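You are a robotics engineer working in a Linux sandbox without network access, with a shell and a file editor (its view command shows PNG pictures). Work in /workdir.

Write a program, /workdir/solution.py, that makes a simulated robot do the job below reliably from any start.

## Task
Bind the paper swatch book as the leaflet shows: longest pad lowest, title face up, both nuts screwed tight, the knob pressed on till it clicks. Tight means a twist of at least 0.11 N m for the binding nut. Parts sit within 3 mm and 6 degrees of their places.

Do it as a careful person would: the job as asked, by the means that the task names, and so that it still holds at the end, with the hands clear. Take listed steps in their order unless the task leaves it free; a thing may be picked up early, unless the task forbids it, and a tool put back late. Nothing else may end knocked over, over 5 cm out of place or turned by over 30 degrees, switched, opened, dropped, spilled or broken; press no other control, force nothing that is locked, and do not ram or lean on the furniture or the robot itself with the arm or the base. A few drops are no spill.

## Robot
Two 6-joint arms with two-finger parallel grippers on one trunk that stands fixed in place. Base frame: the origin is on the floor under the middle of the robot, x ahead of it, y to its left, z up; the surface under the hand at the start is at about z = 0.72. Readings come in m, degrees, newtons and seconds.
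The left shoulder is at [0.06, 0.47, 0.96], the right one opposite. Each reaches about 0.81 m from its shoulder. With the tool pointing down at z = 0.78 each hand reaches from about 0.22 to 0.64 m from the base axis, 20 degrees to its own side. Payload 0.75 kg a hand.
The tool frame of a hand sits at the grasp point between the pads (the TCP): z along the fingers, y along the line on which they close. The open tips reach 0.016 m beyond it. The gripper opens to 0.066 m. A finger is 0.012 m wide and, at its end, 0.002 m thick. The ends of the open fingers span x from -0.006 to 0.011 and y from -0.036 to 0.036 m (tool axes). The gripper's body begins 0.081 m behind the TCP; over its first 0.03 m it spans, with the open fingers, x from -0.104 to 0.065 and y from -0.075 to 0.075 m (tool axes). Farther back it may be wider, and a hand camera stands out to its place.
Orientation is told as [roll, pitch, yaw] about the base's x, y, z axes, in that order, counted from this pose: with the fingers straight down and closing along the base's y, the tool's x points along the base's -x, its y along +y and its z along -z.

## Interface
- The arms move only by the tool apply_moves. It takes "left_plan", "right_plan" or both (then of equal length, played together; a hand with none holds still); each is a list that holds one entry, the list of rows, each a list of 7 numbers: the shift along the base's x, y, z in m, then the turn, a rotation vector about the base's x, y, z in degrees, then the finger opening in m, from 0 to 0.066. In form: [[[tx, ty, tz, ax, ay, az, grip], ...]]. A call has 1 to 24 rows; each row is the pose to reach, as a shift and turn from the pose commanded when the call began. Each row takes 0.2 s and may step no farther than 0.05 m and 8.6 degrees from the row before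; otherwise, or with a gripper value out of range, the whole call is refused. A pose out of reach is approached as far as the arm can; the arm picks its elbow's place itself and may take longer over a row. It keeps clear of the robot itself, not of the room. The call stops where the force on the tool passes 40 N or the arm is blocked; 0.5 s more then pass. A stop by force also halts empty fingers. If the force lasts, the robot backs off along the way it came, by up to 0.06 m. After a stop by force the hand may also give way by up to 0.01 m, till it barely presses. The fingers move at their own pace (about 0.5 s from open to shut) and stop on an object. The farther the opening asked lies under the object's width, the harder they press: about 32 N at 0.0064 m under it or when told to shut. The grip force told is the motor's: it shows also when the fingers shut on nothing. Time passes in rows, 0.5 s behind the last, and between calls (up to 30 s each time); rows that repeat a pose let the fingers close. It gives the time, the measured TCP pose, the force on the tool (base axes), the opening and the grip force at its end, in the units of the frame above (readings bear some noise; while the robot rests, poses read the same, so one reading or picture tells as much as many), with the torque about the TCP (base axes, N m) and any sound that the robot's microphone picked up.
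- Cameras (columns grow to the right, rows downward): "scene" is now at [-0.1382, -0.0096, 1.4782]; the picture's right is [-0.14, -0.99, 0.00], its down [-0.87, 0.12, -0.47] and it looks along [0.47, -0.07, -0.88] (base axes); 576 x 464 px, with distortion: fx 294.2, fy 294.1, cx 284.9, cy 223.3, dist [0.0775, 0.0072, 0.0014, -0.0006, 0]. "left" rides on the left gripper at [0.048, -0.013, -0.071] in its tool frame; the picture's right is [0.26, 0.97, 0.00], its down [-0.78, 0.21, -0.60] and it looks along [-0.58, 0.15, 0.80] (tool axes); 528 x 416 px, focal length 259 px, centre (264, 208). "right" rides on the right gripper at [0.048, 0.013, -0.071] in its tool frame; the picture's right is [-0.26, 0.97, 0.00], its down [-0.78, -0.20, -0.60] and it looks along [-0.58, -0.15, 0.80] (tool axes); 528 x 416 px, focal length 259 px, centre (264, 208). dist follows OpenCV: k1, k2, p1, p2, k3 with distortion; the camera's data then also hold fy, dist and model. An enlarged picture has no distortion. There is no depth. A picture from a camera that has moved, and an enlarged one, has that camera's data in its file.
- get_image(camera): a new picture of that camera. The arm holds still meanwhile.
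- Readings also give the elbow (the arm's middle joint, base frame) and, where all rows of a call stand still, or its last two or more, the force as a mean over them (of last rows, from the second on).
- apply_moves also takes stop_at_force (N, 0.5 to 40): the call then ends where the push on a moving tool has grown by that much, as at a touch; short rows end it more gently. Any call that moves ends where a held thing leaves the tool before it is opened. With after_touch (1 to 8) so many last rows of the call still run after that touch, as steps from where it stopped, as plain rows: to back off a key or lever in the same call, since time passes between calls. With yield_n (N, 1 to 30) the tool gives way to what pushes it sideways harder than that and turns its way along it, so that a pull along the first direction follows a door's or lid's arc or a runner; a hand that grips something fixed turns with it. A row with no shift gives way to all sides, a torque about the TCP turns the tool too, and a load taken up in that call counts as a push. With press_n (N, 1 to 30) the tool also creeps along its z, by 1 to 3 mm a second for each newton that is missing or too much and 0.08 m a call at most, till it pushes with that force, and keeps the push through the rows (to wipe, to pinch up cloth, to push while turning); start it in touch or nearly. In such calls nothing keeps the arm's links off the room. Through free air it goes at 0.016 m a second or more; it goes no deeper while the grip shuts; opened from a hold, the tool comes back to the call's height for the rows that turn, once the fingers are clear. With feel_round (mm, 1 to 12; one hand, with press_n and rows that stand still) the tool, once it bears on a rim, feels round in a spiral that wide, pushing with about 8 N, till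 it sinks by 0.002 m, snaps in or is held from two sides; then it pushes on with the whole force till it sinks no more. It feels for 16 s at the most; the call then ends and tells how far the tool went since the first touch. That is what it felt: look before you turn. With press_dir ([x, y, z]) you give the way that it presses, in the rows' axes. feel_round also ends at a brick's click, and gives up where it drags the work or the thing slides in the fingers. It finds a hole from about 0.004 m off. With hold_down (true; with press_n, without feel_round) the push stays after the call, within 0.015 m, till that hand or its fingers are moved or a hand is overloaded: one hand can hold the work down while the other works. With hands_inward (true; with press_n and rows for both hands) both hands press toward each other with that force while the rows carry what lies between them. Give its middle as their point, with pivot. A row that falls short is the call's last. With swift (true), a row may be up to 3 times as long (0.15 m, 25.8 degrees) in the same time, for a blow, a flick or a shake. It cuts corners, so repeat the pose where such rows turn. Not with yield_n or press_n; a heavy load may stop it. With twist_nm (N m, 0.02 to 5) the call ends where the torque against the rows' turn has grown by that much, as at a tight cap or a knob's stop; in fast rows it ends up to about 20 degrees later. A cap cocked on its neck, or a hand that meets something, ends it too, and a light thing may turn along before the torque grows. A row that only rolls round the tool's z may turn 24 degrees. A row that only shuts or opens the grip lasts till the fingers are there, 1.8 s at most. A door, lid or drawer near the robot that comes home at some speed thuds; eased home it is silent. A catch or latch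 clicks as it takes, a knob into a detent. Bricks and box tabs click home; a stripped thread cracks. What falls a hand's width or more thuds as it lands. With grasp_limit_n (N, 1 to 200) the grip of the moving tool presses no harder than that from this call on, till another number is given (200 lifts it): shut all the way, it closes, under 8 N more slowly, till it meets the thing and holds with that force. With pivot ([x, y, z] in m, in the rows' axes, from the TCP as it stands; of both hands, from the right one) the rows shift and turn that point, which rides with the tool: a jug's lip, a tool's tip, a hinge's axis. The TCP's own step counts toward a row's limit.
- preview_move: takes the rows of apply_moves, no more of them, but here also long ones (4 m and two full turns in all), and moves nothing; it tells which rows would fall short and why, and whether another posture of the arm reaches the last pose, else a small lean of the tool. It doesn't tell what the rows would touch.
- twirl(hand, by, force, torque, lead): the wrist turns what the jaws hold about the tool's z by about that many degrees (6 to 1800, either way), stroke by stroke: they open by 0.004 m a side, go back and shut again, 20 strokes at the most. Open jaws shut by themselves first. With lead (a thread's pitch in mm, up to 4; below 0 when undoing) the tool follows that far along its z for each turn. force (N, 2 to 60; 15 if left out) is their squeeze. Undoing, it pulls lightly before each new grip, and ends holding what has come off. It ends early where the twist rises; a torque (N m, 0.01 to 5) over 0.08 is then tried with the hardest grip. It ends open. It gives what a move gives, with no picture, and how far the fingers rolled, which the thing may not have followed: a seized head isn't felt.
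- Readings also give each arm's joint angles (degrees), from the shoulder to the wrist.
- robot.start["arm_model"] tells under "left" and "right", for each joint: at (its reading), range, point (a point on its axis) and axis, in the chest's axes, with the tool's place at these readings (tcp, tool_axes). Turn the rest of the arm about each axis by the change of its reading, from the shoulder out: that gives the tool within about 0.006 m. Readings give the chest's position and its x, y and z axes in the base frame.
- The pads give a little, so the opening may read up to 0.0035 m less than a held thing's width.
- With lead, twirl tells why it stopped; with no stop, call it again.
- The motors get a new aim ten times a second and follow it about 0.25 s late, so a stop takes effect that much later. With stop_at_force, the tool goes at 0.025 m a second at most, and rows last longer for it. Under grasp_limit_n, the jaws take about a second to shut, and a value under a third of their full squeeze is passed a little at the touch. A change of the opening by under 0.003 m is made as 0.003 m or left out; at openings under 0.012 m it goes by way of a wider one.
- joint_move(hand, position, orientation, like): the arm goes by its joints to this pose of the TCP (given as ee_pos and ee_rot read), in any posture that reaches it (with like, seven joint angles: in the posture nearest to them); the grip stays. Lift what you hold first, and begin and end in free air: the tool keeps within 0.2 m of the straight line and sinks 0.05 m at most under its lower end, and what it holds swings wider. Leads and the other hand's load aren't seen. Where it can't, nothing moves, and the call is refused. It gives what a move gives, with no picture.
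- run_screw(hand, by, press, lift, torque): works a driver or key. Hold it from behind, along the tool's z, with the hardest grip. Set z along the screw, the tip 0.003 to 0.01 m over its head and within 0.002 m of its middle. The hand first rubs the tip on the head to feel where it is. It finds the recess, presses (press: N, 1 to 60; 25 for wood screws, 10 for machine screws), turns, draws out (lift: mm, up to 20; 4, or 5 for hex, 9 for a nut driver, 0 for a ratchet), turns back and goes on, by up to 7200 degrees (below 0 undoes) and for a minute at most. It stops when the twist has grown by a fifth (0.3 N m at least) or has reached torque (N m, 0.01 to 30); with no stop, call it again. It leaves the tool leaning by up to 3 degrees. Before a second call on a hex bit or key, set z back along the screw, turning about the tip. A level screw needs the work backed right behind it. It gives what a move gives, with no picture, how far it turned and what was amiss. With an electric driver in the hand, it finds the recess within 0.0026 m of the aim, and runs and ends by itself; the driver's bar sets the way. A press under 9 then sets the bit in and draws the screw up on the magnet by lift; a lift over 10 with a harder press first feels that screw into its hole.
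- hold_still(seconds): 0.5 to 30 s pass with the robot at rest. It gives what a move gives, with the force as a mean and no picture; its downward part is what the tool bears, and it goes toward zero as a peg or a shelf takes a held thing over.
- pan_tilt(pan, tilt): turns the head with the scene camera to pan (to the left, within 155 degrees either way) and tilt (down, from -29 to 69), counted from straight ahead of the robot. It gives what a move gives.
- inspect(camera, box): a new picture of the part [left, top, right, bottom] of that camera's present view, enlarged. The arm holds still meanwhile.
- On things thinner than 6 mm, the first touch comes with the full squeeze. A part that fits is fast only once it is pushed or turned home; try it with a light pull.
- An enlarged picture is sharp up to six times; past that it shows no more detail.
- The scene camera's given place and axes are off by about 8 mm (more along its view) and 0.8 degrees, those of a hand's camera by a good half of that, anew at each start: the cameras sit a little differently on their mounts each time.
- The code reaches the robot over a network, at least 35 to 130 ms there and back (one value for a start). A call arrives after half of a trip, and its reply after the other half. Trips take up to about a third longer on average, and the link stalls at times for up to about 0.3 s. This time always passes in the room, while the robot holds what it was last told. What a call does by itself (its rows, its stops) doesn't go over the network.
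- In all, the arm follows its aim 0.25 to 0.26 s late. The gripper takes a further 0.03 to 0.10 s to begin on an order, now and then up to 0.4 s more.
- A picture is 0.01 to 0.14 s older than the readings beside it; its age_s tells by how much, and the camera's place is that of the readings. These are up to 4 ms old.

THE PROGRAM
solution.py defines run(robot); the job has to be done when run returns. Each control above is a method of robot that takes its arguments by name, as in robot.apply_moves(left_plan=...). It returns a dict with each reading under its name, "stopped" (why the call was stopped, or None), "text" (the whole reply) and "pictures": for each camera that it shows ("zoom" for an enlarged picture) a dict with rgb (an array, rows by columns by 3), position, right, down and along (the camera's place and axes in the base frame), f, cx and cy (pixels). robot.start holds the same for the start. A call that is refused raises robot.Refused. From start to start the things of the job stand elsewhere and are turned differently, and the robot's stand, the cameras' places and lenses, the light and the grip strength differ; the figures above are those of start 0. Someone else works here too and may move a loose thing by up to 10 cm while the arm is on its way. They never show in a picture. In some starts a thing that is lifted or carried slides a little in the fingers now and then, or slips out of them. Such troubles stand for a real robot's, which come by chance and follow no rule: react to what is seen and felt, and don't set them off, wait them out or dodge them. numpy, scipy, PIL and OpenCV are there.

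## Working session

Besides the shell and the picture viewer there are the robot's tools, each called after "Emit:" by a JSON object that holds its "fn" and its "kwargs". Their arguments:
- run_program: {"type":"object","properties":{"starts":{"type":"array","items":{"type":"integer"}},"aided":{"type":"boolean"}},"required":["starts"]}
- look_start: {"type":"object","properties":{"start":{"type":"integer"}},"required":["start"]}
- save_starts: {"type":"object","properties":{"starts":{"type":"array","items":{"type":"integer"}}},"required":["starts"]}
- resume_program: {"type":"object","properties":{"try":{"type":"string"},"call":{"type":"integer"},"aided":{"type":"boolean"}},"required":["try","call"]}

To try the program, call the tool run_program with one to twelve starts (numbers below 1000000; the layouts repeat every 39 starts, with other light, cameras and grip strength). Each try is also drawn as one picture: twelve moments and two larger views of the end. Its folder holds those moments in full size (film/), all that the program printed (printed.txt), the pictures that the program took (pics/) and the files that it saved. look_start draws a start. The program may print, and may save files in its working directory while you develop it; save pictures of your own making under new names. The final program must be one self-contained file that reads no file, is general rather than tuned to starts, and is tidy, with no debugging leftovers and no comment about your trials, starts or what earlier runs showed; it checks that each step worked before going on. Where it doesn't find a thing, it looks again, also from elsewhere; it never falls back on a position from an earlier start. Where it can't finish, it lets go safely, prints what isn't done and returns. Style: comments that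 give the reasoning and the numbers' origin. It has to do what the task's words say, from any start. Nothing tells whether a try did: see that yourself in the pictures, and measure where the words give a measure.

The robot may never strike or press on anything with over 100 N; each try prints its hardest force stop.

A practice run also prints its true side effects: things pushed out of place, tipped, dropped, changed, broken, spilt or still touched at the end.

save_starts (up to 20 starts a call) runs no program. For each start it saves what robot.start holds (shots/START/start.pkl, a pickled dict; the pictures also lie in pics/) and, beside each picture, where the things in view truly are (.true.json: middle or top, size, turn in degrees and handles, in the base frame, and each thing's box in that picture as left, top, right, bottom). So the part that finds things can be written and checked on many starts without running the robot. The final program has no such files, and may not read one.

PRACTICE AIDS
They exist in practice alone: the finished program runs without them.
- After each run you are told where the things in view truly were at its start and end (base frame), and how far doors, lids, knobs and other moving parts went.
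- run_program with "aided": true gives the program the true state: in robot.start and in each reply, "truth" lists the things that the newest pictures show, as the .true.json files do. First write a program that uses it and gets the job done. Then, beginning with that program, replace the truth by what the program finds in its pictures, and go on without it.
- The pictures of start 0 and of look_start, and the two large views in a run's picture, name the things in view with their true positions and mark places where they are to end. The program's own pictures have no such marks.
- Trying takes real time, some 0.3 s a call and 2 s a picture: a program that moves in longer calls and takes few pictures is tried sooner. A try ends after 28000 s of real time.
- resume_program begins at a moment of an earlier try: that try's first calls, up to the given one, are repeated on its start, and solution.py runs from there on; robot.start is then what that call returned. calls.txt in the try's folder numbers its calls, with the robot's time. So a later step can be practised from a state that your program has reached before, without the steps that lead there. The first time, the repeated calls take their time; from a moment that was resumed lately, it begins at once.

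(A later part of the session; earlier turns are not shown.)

```bash
cd /workdir; cat src/a_head.py src/b_arm.py
```

```text
"""Bind the paper swatch book.

The hand cameras survey the kit, and the same pictures calibrate both arms. The right hand then
threads the pads (longest first), the front cover and the spine strip onto the posts, screws both
nuts tight and presses the knob on. What it cannot reach is first ferried to a free spot.
Lengths are in m and angles in radians unless a name or a comment says otherwise.
"""
import itertools
from collections import namedtuple
from contextlib import suppress

import cv2
import numpy as np
from scipy.ndimage import gaussian_filter1d, map_coordinates, maximum_filter
from scipy.optimize import least_squares, linear_sum_assignment
from scipy.spatial.transform import Rotation

MM = 0.001
DEG = np.pi / 180
UP = np.array([0.0, 0.0, 1.0])

# The kit's sizes, measured in hand camera pictures. Where the parts lie is always looked up.
WIDTH = 52 * MM                          # of every sheet
HEAD = 12 * MM                           # from the holes to the sheet's near end
HOLE_Y, HOLE_R = 15 * MM, 3.5 * MM
SHEETS = [("%d mm pad" % n, n * MM, 3.9 * MM) for n in range(142, 77, -8)] + [
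    ("front cover", 68 * MM, 3 * MM), ("spine strip", 24 * MM, 3 * MM)]   # in the leaflet's order
BACK_LENGTH, BACK_TOP = 172 * MM, 6 * MM
POST_TOP, POST_R = 57.8 * MM, 2.92 * MM
SHOULDER = 12 * MM                       # under a post's tip, where its thread ends
THREAD, PITCH = 6.4 * MM, MM             # a nut's way from where the thread takes it to its seat; M6
TIGHT = 0.11                             # N m, from the task
SLIP = 0.0057                            # N m per N of grip: the nut's diameter times the pads' friction
PIN_TOP, PIN_R, PIN_X = 12.5 * MM, 2.9 * MM, -147.6 * MM
JIG_X, JIG_HALF, JIG_TOP = -74 * MM, (98.2 * MM, 38.6 * MM), 4.5 * MM
BOARD_X, BOARD_HALF, BOARD_THICK = -54 * MM, (150 * MM, 370 * MM), 9 * MM
RISER_TOP, RISER_HALF = 10 * MM, 18 * MM   # the block that each sheet starts on, 0.6 of its length
WORKSPACE = np.array([(0.16, -0.68), (0.78, 0.58)])      # two corners of all that the arms reach
STAND_X, STAND_Z = 0.175, 0.835          # the front edge of the plate that carries the arms
TABLE_Z = 0.72                           # from the task; the survey refines it
# Round parts as (radius, height) from the foot upward.
POST_TIP = np.array([(POST_R, POST_TOP - 1.6 * MM), (2.03 * MM, POST_TOP)])
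PIN = np.array([(PIN_R, BACK_TOP), (PIN_R, PIN_TOP - MM), (2 * MM, PIN_TOP)])
NUT = MM * np.array([(7.65, 0), (7.65, 12.8)])           # halfway up its knurls
KNOB_NECK = MM * np.array([(7.4, 0), (7.4, 9.5)])
KNOB_HEAD = MM * np.array([(7.4, 9.5), (8.5, 11.3), (9, 13.3), (8.8, 15.2), (8, 16.4), (6, 17)])
NUT_BORE = 3.2 * MM

# The gripper, from the task's figures and the fingers' outline in the hand cameras.
TIPS = MM * np.array([2.5, 0, 16])       # the point between the fingertips, in the tool's frame
TIP_HALF = 5.1 * MM                      # half of a fingertip's width
OPEN = 66 * MM
DOWN = np.diag([-1.0, 1.0, -1.0])        # the tool's axes at roll = pitch = yaw = 0


class Trouble(Exception):
    """A step did not work out; the text tells what was seen or felt."""


class Lost(Trouble):
    """The part in work is not where it was thought to be."""


class Impasse(Exception):
    """The job cannot go on, and trying again would not help."""


# ---------------------------------------------------------------------------------- geometry

def rot_x(a):
    return np.array([[1, 0, 0], [0, np.cos(a), -np.sin(a)], [0, np.sin(a), np.cos(a)]])


def rot_y(a):
    return np.array([[np.cos(a), 0, np.sin(a)], [0, 1, 0], [-np.sin(a), 0, np.cos(a)]])


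def rot_z(a):
    return np.array([[np.cos(a), -np.sin(a), 0], [np.sin(a), np.cos(a), 0], [0, 0, 1]])


def rot(vector):
    return cv2.Rodrigues(np.asarray(vector, float))[0]


def rotvec(matrix):
    return Rotation.from_matrix(matrix).as_rotvec()


def unit(v):
    return v / np.maximum(np.linalg.norm(v, axis=-1, keepdims=True), 1e-12)


def first(items):
    return items[0]


def grid(*axes):
    return np.array(list(itertools.product(*axes)), float)


class Pose:
    """A rigid motion. `a @ b` chains two of them, `a(points)` moves points."""

    def __init__(self, p=(0, 0, 0), R=np.eye(3)):
        self.p, self.R = np.array(p, float), R

    def __matmul__(self, other):
        return Pose(self(other.p), self.R @ other.R)

    def __call__(self, points):
        return np.asarray(points) @ self.R.T + self.p

    def inv(self):
        return Pose(-self.p @ self.R, self.R.T)

    def shifted(self, by):
        return Pose(self.p + by, self.R)

    def raised(self, by):
        return self.shifted(by * UP)

    @property
    def yaw(self):
        return np.arctan2(self.R[1, 0], self.R[0, 0])

    @property
    def tilt(self):
        return np.arccos(np.clip(self.R[2, 2], -1, 1))


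def flat(x, y, z, yaw=0.0):
    return Pose((x, y, z), rot_z(yaw))


def hand_pose(tips, heading, lean):
    """The tool with its fingertips at `tips`, its camera on the side of `heading`, pointing that way by `lean`.

    The fingers close level and across the heading. A lean of about 30 degrees lets the camera look
    straight down on what they hold.
    """
    R = rot_z(heading) @ rot_y(-lean) @ rot_x(np.pi)
    return Pose(tips - R @ TIPS, R)


def finger_points(opening, side, depths):
    """Corners of a finger's cross-sections at these depths behind its tip (tool frame)."""
    return TIPS + [(x * (TIP_HALF + 0.2 * d), side * (opening / 2 + y), -d) for d in depths
                   for x in (-1, 0, 1) for y in (0, max(2 * MM, 0.5 * MM + 0.4 * d))]

# -------------------------------------------------------------------------------------- arms

class Chain:
    """Closed-form kinematics of an arm: waist, shoulder, elbow and a spherical wrist."""
    JOINTS = [0, 1, 3, 4, 5, 6]          # the third of the seven readings is a fixed joint
    FLANGE = rot_y(-np.pi / 2) @ DOWN

    def __init__(self, model, chest):
        points = np.array(model["point"]) + chest
        upper = points[3] - points[1]
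        self.shoulder = points[1]
        self.mirror = np.sign(model["axis"][0][2])       # the left arm's roll joints count back
        self.upper = np.linalg.norm(upper)
        self.crook = np.arccos(upper[2] / self.upper) - model["at"][1] * DEG
        self.fore = np.linalg.norm(points[5] - points[3])
        self.hand = np.linalg.norm(model["tcp"] + chest - points[5])
        self.range = np.array(model["range"])[self.JOINTS] * DEG

    def forward(self, q):
        waist = rot_z(self.mirror * q[0])
        fore = waist @ rot_y(q[1] + q[2] - np.pi / 2)
        R = fore @ rot_x(self.mirror * q[3]) @ rot_y(q[4]) @ rot_x(self.mirror * q[5]) @ self.FLANGE
        elbow = self.shoulder + self.upper * (waist @ rot_y(q[1] + self.crook))[:, 2]
        return Pose(elbow + self.fore * fore[:, 0] + self.hand * R[:, 2], R)

    def wrist(self, tool):
        return tool.p - self.hand * tool.R[:, 2] - self.shoulder

    def inverse(self, tool):
        """The elbow-up joint angles for this pose; of a stretched arm if it is too far."""
        w = self.wrist(tool)
        d = min(np.linalg.norm(w), self.upper + self.fore - 1e-6)
        waist = np.arctan2(w[1], w[0])
        pitch = (np.arccos(unit(w)[2])
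                 - np.arccos((self.upper ** 2 + d * d - self.fore ** 2) / (2 * self.upper * d)))
        bend = np.arccos((d * d - self.upper ** 2 - self.fore ** 2) / (2 * self.upper * self.fore))
        M = (rot_z(waist) @ rot_y(pitch + bend - np.pi / 2)).T @ tool.R @ self.FLANGE.T
        return np.array([self.mirror * waist, pitch - self.crook, bend + self.crook,
                         self.mirror * np.arctan2(M[1, 0], -M[2, 0]), np.arccos(np.clip(M[0, 0], -1, 1)),
                         self.mirror * np.arctan2(M[0, 1], M[0, 2])])


class Arm:
    """One arm, moved in true coordinates.

    Two errors are made up for. The readings are off by an offset in each joint, and the camera
    sits off its told place: `calibration` holds both. And each soft joint rests behind its
    command, by one lag after moving up and by another after moving down: `lag` learns these.
    """
    TYPICAL_LAG = DEG * np.array([[-0.25, -1.7, -0.95, -0.2, -0.2, -0.38], [0.25, -0.4, -0.1, 0.1, 0.05, 0.36]])
    LAG_SPREAD = DEG * np.array([0.35, 0.7, 0.45, 0.25, 0.2, 0.25])
    STIFFNESS = 250                                      # N m per radian, of shoulder and elbow alike

    def __init__(self, robot, name):
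        self.robot, self.name = robot, name
        self.chain = Chain(robot.start["arm_model"][name], np.array(robot.start["chest position"]))
        self.side = -self.chain.mirror                   # +1 for the left arm
        self.calibration = np.zeros(9)                   # joint offsets, then the camera's turn
        self.lag = self.TYPICAL_LAG.copy()
        self.opening = OPEN
        self.part = self.held = None                     # what it holds, and that in the tool's frame
        self.heard = ""
        self.take_readings(robot.start)
        self.command, self.adrift = self.q, True         # adrift: the command is only guessed
        picture = robot.start["pictures"][name]
        u, _, v = np.linalg.svd(np.array([picture[k] for k in ("right", "down", "along")]).T)
        self.seat = self.chain.forward(self.q).inv() @ Pose(picture["position"], u @ v)

    def take_readings(self, reply):
        self.reply = reply
        self.heard += str(reply.get("heard", ""))
        R = Rotation.from_euler("xyz", self.reading("ee_rot"), degrees=True).as_matrix() @ DOWN
        self.q = self.chain.inverse(Pose(self.reading("ee_pos"), R))

    def order(self, control, **arguments):
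        """Every move goes through here, and is checked for a stop and for the loss of the load."""
        try:
            self.take_readings(getattr(self.robot, control)(**arguments))
            stop = self.reply["stopped"]
        except self.robot.Refused as refusal:
            stop = "refused: %s" % refusal
        if stop:                                         # the motors then hold the arm where it is
            self.command, self.adrift = self.aim(self.q, np.zeros(6)), True
        if self.part and self.reading("grip_width") < self.part.width - 5 * MM:
            raise Lost("the %s is no longer between the fingers" % self.release().name)
        if stop:
            raise Trouble("the %s arm was %s" % (self.name, stop))

    def release(self):
        """From now on the load counts as lying where it was last held."""
        part, self.part = self.part, None
        part.pose = self.tool @ self.held
        return part

    def reading(self, key):
        return self.reply[self.name + "_" + key]

    @property
    def bears(self):
        """Whether something pushes the hand up. In free air the joints' friction shows as up to 4.5 N."""
        return self.reading("ft_force")[2] > 5

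    def tool_at(self, q):
        return self.chain.forward(q + self.calibration[:6])

    @property
    def tool(self):
        return self.tool_at(self.q)

    @property
    def mount(self):
        """The camera in the tool's frame. It is turned about the fingertips, whose place in its view is known."""
        return Pose(TIPS, rot(self.calibration[6:])) @ self.seat.shifted(-TIPS)

    def joints_for(self, tool):
        return self.chain.inverse(tool) - self.calibration[:6]

    def reaches(self, tool):
        """Within the joints' ranges, with room for the lag, and clear of both singular postures."""
        if np.linalg.norm(self.chain.wrist(tool)) > self.chain.upper + self.chain.fore:
            return False
        q = self.joints_for(tool)
        margin = DEG * np.array([3, 2, 0, 50, 3, 2.5])
        return bool(np.all(q > self.chain.range[:, 0] + margin) and np.all(q < self.chain.range[:, 1] - margin)
                    and q[2] - self.chain.crook > 20 * DEG and q[4] > 7 * DEG)

    def aim(self, q, way):
        """The command under which the joints come to rest at q, when they have moved this `way`."""
        return q + self.lag.mean(0) + np.clip(way / (0.06 * DEG), -1, 1) * (self.lag[1] - self.lag[0]) / 2

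    def learn(self, way):
        """After a move through free air, the joints' distance from their command is their lag."""
        # The two wrist rolls stand in for each other, the more so the straighter the wrist is.
        rolls = 0.2 * np.sin(self.q[4]) ** 2
        for lag, moved in zip(self.lag, (way < -0.06 * DEG, way > 0.06 * DEG)):
            lag += moved * [0.35, 0.35, 0.2, rolls, 0.15, rolls] * np.clip(self.command - self.q - lag, -0.6 * DEG, 0.6 * DEG)
        self.lag = np.clip(self.lag, self.TYPICAL_LAG - self.LAG_SPREAD, self.TYPICAL_LAG + self.LAG_SPREAD)

    def go(self, tool):
        """Move by the joints, from free air to free air."""
        way = self.joints_for(tool) - self.q
        self.command = self.aim(self.q + way, way)
        pose = self.chain.forward(self.command)
        self.order("joint_move", hand=self.name, position=pose.p.tolist(), like=np.insert(self.command / DEG, 2, 0).tolist(),
                   orientation=Rotation.from_matrix(pose.R @ DOWN).as_euler("xyz", degrees=True).tolist())
        self.adrift = False
        self.learn(way)

    def play(self, commands, **options):
        """Send joint commands as rows. Rows count from the last command, so that is kept track of."""
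        steps = []
        for a, b in zip([self.command] + commands, commands):
            change = self.chain.forward(a).inv() @ self.chain.forward(b)
            n = 1 + int(max(np.linalg.norm(change.p) / (42 * MM), np.linalg.norm(rotvec(change.R)) / (8 * DEG)))
            steps += [a + (b - a) * (i + 1) / n for i in range(n)]
        for begin in range(0, len(steps), 24):
            start, rows = self.chain.forward(self.command), []
            for self.command in steps[begin:begin + 24]:
                pose = self.chain.forward(self.command)
                rows.append([*(pose.p - start.p), *(rotvec(pose.R @ start.R.T) / DEG), self.opening])
            self.order("apply_moves", **{self.name + "_plan": [np.array(rows).tolist()]}, **options)

    def follow(self, tools):
        path = [self.q] + [self.joints_for(tool) for tool in tools]
        self.play([self.aim(b, (b - a) * len(tools)) for a, b in zip(path, path[1:])])

    def straight(self, goal, free=False):
        """Shift the tool along a straight line; gives how far above the goal it stays."""
        way, turns = goal.p - self.tool.p, self.joints_for(goal) - self.q
        n = 2 + int(np.linalg.norm(way) / (7 * MM))
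        self.follow([goal.shifted(-way * i / n) for i in reversed(range(n))])
        if free and not self.bears and not self.adrift:
            self.learn(turns)
        return self.miss(goal)[2]

    def miss(self, goal):
        return self.tool(TIPS) - goal(TIPS)

    def settle(self, tool, within):
        """Come down on a pose in free air till it is hit closely: each approach scatters by about 0.6 mm."""
        for attempt in range(8):
            if self.miss(tool)[2] < 5 * MM:
                self.straight(tool.raised(7 * MM), True)
            if self.straight(tool, True) > 3 * MM and self.bears and attempt:
                raise Trouble("something keeps the %s hand from coming down" % self.name)
            if np.linalg.norm(self.miss(tool) * (1, 1, 0.4)) < within * (1 + 0.1 * attempt):
                break

    def touch_down(self, tool):
        """Come down on this pose and on, 2 mm at a time, till the hand no longer follows."""
        before = np.inf
        for deeper in MM * np.arange(2, 13, 2):
            self.straight(tool.raised(-deeper))
            height = self.miss(tool)[2]
            if before - height < 0.6 * MM and height + deeper > 2 * MM:
                break
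            before = height

    def levers(self):
        """How far the fingertips sink for each radian of each joint."""
        return np.array([(self.tool(TIPS) - self.tool_at(self.q + nudge)(TIPS))[2] for nudge in 1e-5 * np.eye(6)]) / 1e-5

    def nod(self, depth):
        """The turn of the shoulder joint alone that lowers the fingertips by this much."""
        return np.eye(6)[1] * depth / self.levers()[1]

    def dip(self, depth):
        """Sink by the shoulder alone. That keeps the aim: in short moves the other joints stick, then jump."""
        way = self.nod(depth)
        self.play([self.aim(self.q + way * share, way) for share in (0.5, 1)])

    def push(self, forces, until=lambda: False):
        """Press straight down with each of these forces (N) in turn, unless the aim is reached sooner.

        A lower command alone would also push outward, so each joint is wound up by its own lever.
        """
        q, levers = self.q, self.levers()
        for force in forces:
            if not until():
                self.play([self.aim(q, levers * (0, 1, 1, 0, 0, 0)) + force * levers / self.STIFFNESS] * 2)

    def fingers(self, opening, limit=200):
        """Open or shut the fingers; gives the opening that they reach."""
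        self.opening = opening
        self.play([self.command] * 2, grasp_limit_n=limit)
        return self.reading("grip_width")

    def look(self, at=None, zoom=1.0):
        """A picture, enlarged round the point `at` if asked."""
        if zoom == 1:
            return View(self, self.robot.get_image(camera=self.name)["pictures"][self.name])
        whole = View(self, self.robot.start["pictures"][self.name])
        half = whole.size / zoom / 2
        middle = np.clip(whole.project(at), half, whole.size - half)
        box = np.r_[middle - half, middle + half].astype(int).tolist()
        return View(self, self.robot.inspect(camera=self.name, box=box)["pictures"]["zoom"])
```

```bash
cd /workdir; cat src/c_vision.py src/d_survey.py
```

```text
# ------------------------------------------------------------------------ outlines of the parts
# An outline is a function of the camera's place in the part's frame. It gives points on the edges
# that show from there, and the edges' directions. A sheet's frame and the book's have their origin
# between the holes, at the underside, with x toward the near end; a round part's is at its foot.

def join(*edges):
    return np.vstack([e[0] for e in edges]), np.vstack([e[1] for e in edges])


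def line(a, b, step=3 * MM):
    a, b = np.array(a), np.array(b)
    n = max(2, int(np.linalg.norm(b - a) / step))
    return a + np.linspace(0, 1, n)[:, None] * (b - a), np.tile(unit(b - a), (n, 1))


def circle(x, y, z, r, n=16):
    a = np.arange(n) * 2 * np.pi / n
    return np.c_[x + r * np.cos(a), y + r * np.sin(a), np.full(n, z)], np.c_[-np.sin(a), np.cos(a), 0 * a]


def slab(eye, x0, x1, half, top, bottom):
    """The sides of a slab, without its rounded corners: the lower edge where the side shows."""
    c = 4 * MM
    sides = [line((x0 + c, y, z), (x1 - c, y, z)) for y in (-half, half)
             for z in [bottom if eye[1] / y > 1 else top]]
    ends = [line((x, c - half, z), (x, half - c, z)) for x, shows in ((x0, eye[0] < x0), (x1, eye[0] > x1))
            for z in [bottom if shows else top]]
    return sides + ends


def silhouette(eye, profile, x=0.0, y=0.0, step=1.5 * MM):
    """The outline of a convex round body: the hull of its circles as seen from the eye."""
    points = np.vstack([circle(x, y, z, r, 48)[0] for r, z in profile])
    seen = np.float32((points - eye)[:, :2] / (points - eye)[:, 2:] * (profile[-1][1] - eye[2]))
    order = cv2.convexHull(seen, returnPoints=False)[:, 0]
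    order = np.r_[order, order[0]]
    length = np.r_[0, np.cumsum(np.linalg.norm(np.diff(seen[order], axis=0), axis=1))]
    at = np.arange(0, length[-1], step)
    here, ahead, behind = (np.transpose([np.interp(at + d, length, c, period=length[-1]) for c in points[order].T])
                           for d in (0, step / 3, -step / 3))
    return here, unit(ahead - behind)


def beside(eye, edges, centre, radius, side=1):
    """Those edges that, seen from the eye, lie outside a level circle; inside it with `side` -1."""
    points, ways = edges
    crossing = points + (eye - points) * ((centre[2] - points[:, 2]) / (eye[2] - points[:, 2]))[:, None]
    keep = side * (np.linalg.norm(crossing - centre, axis=1) - radius) > 0
    return points[keep], ways[keep]


def sheet_outline(length, thick):
    def outline(eye):
        # A hole's wall has the sheet's colour, so the clear edge is that of what shows through both rims.
        rims = [beside(eye, circle(0, y, z, HOLE_R, 20), (0, y, thick - z), HOLE_R, -1)
                for y in (-HOLE_Y, HOLE_Y) for z in (0, thick)]
        return join(*slab(eye, HEAD - length, HEAD, WIDTH / 2, thick, 0), *rims)
    return outline


def top_outline(length, thick):
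    """A sheet's upper edges alone: on the stack, its lower ones merge with the next sheet's."""
    return lambda eye: join(*slab(eye, HEAD - length, HEAD, WIDTH / 2, thick, thick))


def back_outline(eye):
    return join(*slab(eye, HEAD - BACK_LENGTH, HEAD, WIDTH / 2, BACK_TOP, BACK_TOP),
                *slab(eye, JIG_X - JIG_HALF[0], JIG_X + JIG_HALF[0], JIG_HALF[1], JIG_TOP, 0))


def stud_outline(eye, x, y, profile):
    """A post or the pin: its silhouette without the foot, and the rim of its flat tip."""
    points, ways = silhouette(eye, profile, x, y, 0.7 * MM)
    keep = points[:, 2] > profile[0, 1] + 0.1 * MM
    return join((points[keep], ways[keep]), circle(x, y, profile[-1, 1], profile[-1, 0], 20))


def posts_outline(bare, sides=(-1, 1)):
    """The posts, of which the length `bare` shows; lower down than 20 mm they tell nothing more."""
    profile = np.vstack([(POST_R, POST_TOP - min(bare, 20 * MM)), POST_TIP])
    return lambda eye: join(*(stud_outline(eye, 0, side * HOLE_Y, profile) for side in sides))


def pin_outline(eye):
    return stud_outline(eye, PIN_X, 0, PIN)


def nut_outline(eye):
    return join(silhouette(eye, NUT), circle(0, 0, NUT[-1, 1], NUT_BORE, 24))


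def knob_outline(eye):
    return join(*(beside(eye, silhouette(eye, own, step=MM), height * UP, radius + 0.5 * MM)
                  for own, (radius, height) in ((KNOB_HEAD, KNOB_NECK[0]), (KNOB_NECK, KNOB_HEAD[2]))))


# ------------------------------------------------------------------------------------ pictures

def edge_field(tones):
    """Each pixel's edge direction as a doubled angle, the same for a step up and down; weak edges count less."""
    tones = cv2.GaussianBlur(tones, (0, 0), 0.5)
    slope = (cv2.Sobel(tones, cv2.CV_32F, 0, 1) + 1j * cv2.Sobel(tones, cv2.CV_32F, 1, 0)) / 8
    return np.sum(slope ** 2, 2) / (np.sum(np.abs(slope) ** 2, 2) + 0.25 ** 2)


class View:
    """A hand camera's picture. Its pose follows the arm's calibration, also a later one."""

    def __init__(self, arm, picture):
        self.arm, self.q, self.rgb = arm, arm.q, picture["rgb"]
        self.f, self.centre = picture["f"], np.array([picture["cx"], picture["cy"]])
        self.size = np.array(self.rgb.shape[1::-1])
        self.zoom = self.f / arm.robot.start["pictures"][arm.name]["f"]
        self.opening = arm.reading("grip_width")
        # The square root evens out the grain, and the edges' strength in light and shade.
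        self.tones = cv2.GaussianBlur(np.sqrt(self.rgb.astype(np.float32) + 4), (0, 0), 0.7)
        self.hidden = np.zeros(self.rgb.shape[:2], np.uint8)
        for side in (-1, 1):
            corners = finger_points(self.opening, side, (0, 66 * MM))
            self.hide(arm.tool(np.vstack([corners, corners[6:] + (-25 * MM, side * 6 * MM, 0)])))   # its base bulges

    @property
    def camera(self):
        return self.arm.tool_at(self.q) @ self.arm.mount

    def camera_slopes(self):
        """How the camera shifts and turns with each number of the calibration."""
        camera, calibration, slopes = self.camera, self.arm.calibration, []
        for nudge in 1e-5 * np.eye(len(calibration)):
            self.arm.calibration = calibration + nudge
            slopes.append(np.r_[self.camera.p - camera.p, rotvec(self.camera.R @ camera.R.T)] / 1e-5)
        self.arm.calibration = calibration
        return np.transpose(slopes)

    def pixels(self, in_camera):
        return self.centre + self.f * in_camera[..., :2] / np.maximum(in_camera[..., 2:], 5 * MM)

    def project(self, points):
        return self.pixels(self.camera.inv()(points))

    def hide(self, corners):
        """Leave out what lies behind the body with these corners, and 1 mm round it."""
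        hull = cv2.convexHull(np.int32(self.project(corners)))
        cv2.fillConvexPoly(self.hidden, hull, 1)
        cv2.polylines(self.hidden, [hull], True, 1, 1 + int(5 * self.zoom))

    def clear(self, pixels):
        """Which pixels lie well within the picture and are not hidden."""
        inside = np.all((pixels > 5) & (pixels < self.size - 5), axis=-1)
        return inside & (self.sample(self.hidden, pixels, cv2.INTER_NEAREST) == 0)

    @staticmethod
    def sample(image, pixels, how=cv2.INTER_LINEAR):
        at = np.float32(np.clip(pixels, -9999, 9999) - 0.5).reshape(len(pixels), -1, 2)
        return cv2.remap(image, at, None, how).reshape(pixels.shape[:-1] + image.shape[2:])

    def colour(self, points):
        return np.median(self.sample(self.rgb, self.project(points)), axis=0) + 1.0

    def edges(self, pose, outline, reach):
        """Look across the outline, up to `reach` to either side, for the edges in the picture.

        Gives the outline's points in view, the pixels found, their normals and which are real.
        """
        to_camera = self.camera.inv() @ pose
        points, ways = outline(to_camera.inv().p)
        pixels = self.pixels(to_camera(points))
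        keep = self.clear(pixels)
        points, pixels = points[keep], pixels[keep]
        if not keep.any():
            return points, pixels, pixels, np.zeros(0, bool)
        along = unit(self.pixels(to_camera(points + 0.1 * MM * ways[keep])) - pixels)
        normal = along[:, ::-1] * (1, -1)
        reach = max(1.5, reach * self.f / np.median(to_camera(points)[:, 2]))
        steps = np.arange(-reach - 2, reach + 2, 0.5)
        across = pixels[:, None] + steps[:, None] * normal[:, None]
        profile = sum(self.sample(self.tones, across + k * along[:, None]) for k in (-1, 0, 1)) / 3
        slope = 2 * np.linalg.norm(gaussian_filter1d(profile, 1.2 * self.zoom ** 0.4, axis=1, order=1), axis=2)
        peaks = slope[:, 1:-1] * (slope[:, 1:-1] >= np.maximum(slope[:, :-2], slope[:, 2:]))
        best = np.argmax(np.sqrt(peaks) * np.exp(-0.7 * (steps[1:-1] / reach) ** 2), axis=1)
        rows = np.arange(len(points))
        low, top, high = (slope[rows, best + k] for k in range(3))
        offset = steps[best + 1] + 0.25 * (low - high) / np.minimum(low - 2 * top + high, -1e-6)
        real = peaks[rows, best] > 0.16 / self.zoom ** 0.3           # grain and cork stay under this
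        return points, pixels + np.clip(offset, -reach - 2, reach + 2)[:, None] * normal, normal, real


def misses(view, pose, points, pixels, normal):
    """How far the found edges lie from the outline, in pixels of the plain picture."""
    return np.sum((view.project(pose(points)) - pixels) * normal, axis=1) / view.zoom ** 0.6


def support(views, pose, outline):
    """The share of the outline in view that lies on edges, and the share that is in view."""
    on_edge = in_view = 0
    for view in views:
        points, pixels, normal, real = view.edges(pose, outline, 0.5 * MM)
        on_edge += np.sum(real & (np.abs(misses(view, pose, points, pixels, normal)) < 0.9))
        in_view += len(points)
    return on_edge / max(in_view, 1), in_view / len(outline(pose.inv()(views[0].camera.p))[0]) / len(views)


def edge_terms(view, pose, points, pixels, normal, real, search):
    """For a least squares step: the misses, their weights and their slopes by a shift of the points."""
    camera = view.camera
    local = camera.inv()(pose(points))
    scale = view.f / local[:, 2] / view.zoom ** 0.6
    slope = scale[:, None] * np.c_[normal, -np.sum(normal * local[:, :2], 1) / local[:, 2]] @ camera.R.T
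    miss = misses(view, pose, points, pixels, normal)
    # Edges are good to about half a pixel; the far-off ones belong to something else.
    return miss, real / 0.5 ** 2 / (1 + (miss / np.maximum(0.5, scale * search / 3)) ** 2), slope


def fit(views, pose, outline, doubt, reach=3 * MM):
    """Move the outline onto the edges in the views, searching less widely in each round.

    `doubt` tells how far the pose may be off: a shift along its own axes, then a turn about them.
    """
    start, change, doubt = pose, np.zeros(6), np.maximum(doubt, 1e-7)
    for search in np.geomspace(reach, 0.4 * MM, 5):
        found = [(view, view.edges(pose, outline, search)) for view in views]
        for _ in range(3):
            H, b = np.diag(1 / doubt ** 2), -change / doubt ** 2
            for view, edges in found:
                if len(edges[0]):
                    miss, weight, slope = edge_terms(view, pose, *edges, search)
                    J = np.c_[slope @ start.R, np.cross(edges[0], slope @ pose.R)]
                    H, b = H + J.T * weight @ J, b - J.T * weight @ miss
            change = change + np.linalg.solve(H, b)
            pose = start @ Pose(change[:3], rot(change[3:]))
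    return pose


def best_fit(views, starts, outline, doubt, reach=3 * MM):
    """The support and the pose of the first clearly good fit from these starts, or else of the best."""
    found = []
    for start in starts:
        pose = fit(views, start, outline, doubt, reach)
        found.append((support(views, pose, outline)[0], pose))
        if found[-1][0] > 0.75:
            break
    return max(found, key=first)


def scan(view, poses, outline, shifts):
    """Of these poses, each shifted along its own axes by each of `shifts`, the one that lies best on edges."""
    field, found = edge_field(view.tones), []
    field = np.dstack([field.real, field.imag])
    for pose in poses:
        to_camera = view.camera.inv() @ pose
        points, ways = outline(to_camera.inv().p)
        pixels = view.pixels(to_camera(points + shifts[:, None]))
        along = unit(view.pixels(to_camera(points + 0.1 * MM * ways)) - view.pixels(to_camera(points))) @ (1, 1j)
        agreement = (view.sample(field, pixels) @ (1, 1j) * along ** 2).real
        # A hidden point tells nothing either way. Of near equals, the smaller shift is the likelier.
        score = np.where(view.clear(pixels), agreement, 0.4).mean(1) - 0.05 * np.sum(shifts ** 2, 1) / np.max(shifts) ** 2
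        found.append((score.max(), pose @ Pose(shifts[score.argmax()])))
    return max(found, key=first)[1]


def square(reach, step, heights=(0,)):
    across = np.arange(-reach, reach + step / 2, step)
    return grid(across, across, heights)


def doubt_of(across, height, yaw=0.0, tilt=0.0):
    return np.array([across, across, height, tilt, tilt, yaw])


class Plan:
    """The views redrawn from straight above in 1 mm pixels, for things at height z or on some `levels` from there up.

    `field` is the mean of their edge fields, in which the edges at other heights blur out.
    """
    CELL = MM * np.array([1, 1, 3])

    def __init__(self, views, z, area=WORKSPACE, levels=1):
        self.corner, self.shape = np.r_[area[0], z], np.r_[np.int32((area[1] - area[0]) / MM), levels]
        self.field = np.zeros(self.shape, np.complex64)
        for level in range(levels):
            places = np.float32(self.place(np.dstack([*np.mgrid[:self.shape[0], :self.shape[1]], np.full(self.shape[:2], level)])))
            total = 0.02 if levels == 1 else 0.5         # to tell a height, several views have to agree
            for view in views:
                pixels, steep = view.project(places), np.float32(unit(view.camera.p - places)[..., 2])
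                weight = cv2.erode(np.uint8(view.clear(pixels) & (steep > 0.55)), np.ones((9, 9))) * steep ** 4
                self.field[..., level] += weight * edge_field(view.sample(view.tones, pixels))
                total = total + weight
            self.field[..., level] /= total

    def place(self, cells):
        return self.corner + cells * self.CELL

    def at(self, values, cells):
        return values[tuple(np.moveaxis(np.clip(np.int32(np.round(cells)), 0, self.shape - 1), -1, 0))]

    def agreement(self, origin, turns, points, ways):
        """How well the edges agree with this piece of an outline (1 at best), for each of these turns of it."""
        points, ways = (np.einsum("tij,nj->tni", turns, each) for each in (points, ways))
        along = unit(ways[..., :2]) @ (1, -1j)
        return -np.mean(self.at(self.field, (origin + points - self.corner) / self.CELL) * along ** 2, axis=1).real

    def match(self, points, ways):
        """The agreement with this level outline for each place."""
        size = int(np.abs(points[:, :2]).max() / MM) + 2
        kernel = np.zeros((2 * size + 1,) * 2, np.complex64)
        np.add.at(kernel, tuple(np.int32(np.round(points[:, :2] / MM)).T + size), -(ways @ (1, 1j, 0)) ** 2 / len(points))
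        return np.dstack([sum(cv2.filter2D(part(level).copy(), -1, part(kernel).copy()) for part in (np.real, np.imag))
                          for level in np.moveaxis(self.field, 2, 0)])

    def peaks(self, score, least):
        """Where the score has its peaks, best first."""
        cells = np.argwhere((score == maximum_filter(score, 9)) & (score > least))
        cells = cells[np.argsort(-self.at(score, cells))]
        ahead, behind = (self.at(score, cells[:, None] + way * np.eye(3)) for way in (1, -1))
        return self.place(cells + (ahead - behind) / 2 / np.maximum(2 * self.at(score, cells)[:, None] - ahead - behind, 1e-6))

    def rings(self, radius, least):
        return self.peaks(self.match(*circle(0, 0, 0, radius, 64)), least)

    def hole_pairs(self, least):
        holes = self.rings(0.87 * HOLE_R, least)[:80]                # seen aslant, they look smaller
        return [(a, b) for a, b in itertools.combinations(holes, 2)
                if abs(np.linalg.norm(a - b) - 2 * HOLE_Y) < 3.5 * MM and abs(a[2] - b[2]) < 1.4 * HOLE_Y]

    def sheet_at(self, pair, length):
        """The score and the pose of a sheet's top face, if it has this length and this pair of holes."""
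        y, origin = unit(pair[0] - pair[1]), np.mean(pair, axis=0)
        x = unit(np.cross(y, UP))
        pitches = np.arange(-72, 73, 1.5) if self.shape[2] > 1 else [0]
        turns = np.c_[x, y, np.cross(x, y)] @ Rotation.from_euler("YZ", grid(pitches, np.r_[-4:5, 176:185]), degrees=True).as_matrix()
        left, right, end, head = slab(np.zeros(3), HEAD - length, HEAD, WIDTH / 2, 0, 0)
        # All sheets agree on the sides as far as they go; the far end tells the length.
        scores = (self.agreement(origin, turns, *join(left, right, head)) + self.agreement(origin, turns, *end)) / 2
        return scores.max(), Pose(origin, turns[scores.argmax()])

# ------------------------------------------------------------------- calibrating, finding things

# What the task tells of the errors: degrees at the wrist, and 0.5 degrees in the camera's mount.
CALIBRATION_DOUBT = DEG * np.array([1, 0.8, 0.8, 2.5, 2.5, 2.5, 0.4, 0.4, 0.4])


def seat_camera(arm, views):
    """Find the camera's place on the hand from the fingers, which alone stay sharp in the views' mean."""
    mean = cv2.resize(np.uint8(np.mean([view.rgb for view in views], axis=(0, 3))), None, fx=3, fy=3)
    light = cv2.threshold(mean, 0, 1, cv2.THRESH_OTSU)[1]
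    distance = cv2.distanceTransform(light, cv2.DIST_L2, 0) - cv2.distanceTransform(1 - light, cv2.DIST_L2, 0)
    half = views[0].opening / 2
    edge = [(x * TIP_HALF, half, 0) for x in np.linspace(-0.7, 0.7, 8)]
    for d in np.linspace(2 * MM, 14 * MM, 8):
        edge += [(TIP_HALF + 0.21 * d, half + 0.2 * MM + 0.39 * d, -d), (-TIP_HALF - 0.19 * d, half, -d)]
    points = TIPS + np.vstack([edge, np.multiply(edge, (1, -1, 1))])

    def residuals(shift):
        pixels = views[0].pixels(arm.seat.shifted(shift * MM).inv()(points))
        return map_coordinates(distance, (3 * pixels - 0.5).T[::-1], order=1) / 3

    fits = [least_squares(residuals, start, loss="soft_l1") for start in itertools.product((-3.0, 3.0), repeat=3)]
    arm.seat = arm.seat.shifted(min(fits, key=lambda f: f.cost).x * MM)


def on_plane(view, pixels, z):
    camera = view.camera
    rays = np.c_[(pixels - view.centre) / view.f, np.ones(len(pixels))] @ camera.R.T
    return camera.p + rays * ((z - camera.p[2]) / rays[:, 2:])


def calibrate(arms, views):
    """Fit both arms' calibration so that all views agree on the sheets' holes; gives the board's height."""
    level = TABLE_Z + BOARD_THICK + RISER_TOP + SHEETS[0][2]
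    doubt = np.r_[CALIBRATION_DOUBT, CALIBRATION_DOUBT, 5 * MM]

    def apply(x):
        arms[0].calibration, arms[1].calibration = x[:9].copy(), x[9:18].copy()
        return np.vstack([on_plane(view, pixels, level + x[18]) for view, pixels in sights]).reshape(-1, 2, 3)[..., :2]

    def residuals(x):
        holes = apply(x)
        apart = np.linalg.norm(holes[:, 0] - holes[:, 1], axis=1) - 2 * HOLE_Y
        scatter = holes - np.tensordot(same / same.sum(1, keepdims=True), holes, 1)
        return np.r_[scatter.ravel(), apart, 0.3 * MM * x / doubt] / MM

    x = np.zeros(19)
    for radii in ((40 * MM, 20 * MM), (8 * MM, 3 * MM)):
        sights = [(view, view.project(np.array(sorted(pair, key=lambda hole: hole[1] + 0.3 * hole[0]))))
                  for view in views for pair in Plan([view], level + x[18]).hole_pairs(0.5)]
        if len(sights) < 20:
            raise Lost("too few sheets are in view to calibrate the cameras by")
        for radius in radii:
            middles = apply(x).mean(1)
            same = np.linalg.norm(middles[:, None] - middles, axis=2) < radius
            x = least_squares(residuals, x, loss="soft_l1", f_scale=radius / MM / 15, x_scale=doubt, max_nfev=20).x
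        apply(x)
    return TABLE_Z + BOARD_THICK + x[18]



def refine_calibration(arms, views, sheets):
    """Fit the calibration, the sheets' places and their common height to all of their edges."""
    doubt = np.r_[CALIBRATION_DOUBT, CALIBRATION_DOUBT, np.ones(1 + 3 * len(sheets))]
    for search in MM * np.array([4, 3, 2, 2, 1.5, 1, 1, 0.7, 0.5, 0.5]):
        H = np.diag(1 / doubt ** 2)
        b = -H @ np.r_[arms[0].calibration, arms[1].calibration, np.zeros(len(doubt) - 18)]
        for view in views:
            own, camera, motions = 9 * arms.index(view.arm), view.camera, view.camera_slopes()
            for i, sheet in enumerate(sheets):
                edges = view.edges(sheet.pose, sheet.outline, search)
                if len(edges[0]) < 10 or unit(camera.p - sheet.pose.p)[2] < 0.6:
                    continue
                miss, weight, slope = edge_terms(view, sheet.pose, *edges, search)
                world, J = sheet.pose(edges[0]), np.zeros((len(miss), len(doubt)))
                J[:, own:own + 9] = -np.c_[slope, np.cross(world - camera.p, slope)] @ motions
                J[:, 18] = slope[:, 2]
                J[:, 19 + 3 * i:22 + 3 * i] = np.c_[slope[:, :2], np.cross(world - sheet.pose.p, slope)[:, 2]]
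                weight /= 20                     # neighbouring points of an edge err alike
                H, b = H + J.T * weight @ J, b - J.T * weight @ miss
        step = np.linalg.solve(H, b)
        for arm, change in zip(arms, step[:18].reshape(2, 9)):
            arm.calibration = arm.calibration + change
        for sheet, (x, y, yaw) in zip(sheets, step[19:].reshape(-1, 3)):
            sheet.pose = flat(*sheet.pose.p + (x, y, step[18]), sheet.pose.yaw + yaw)
```

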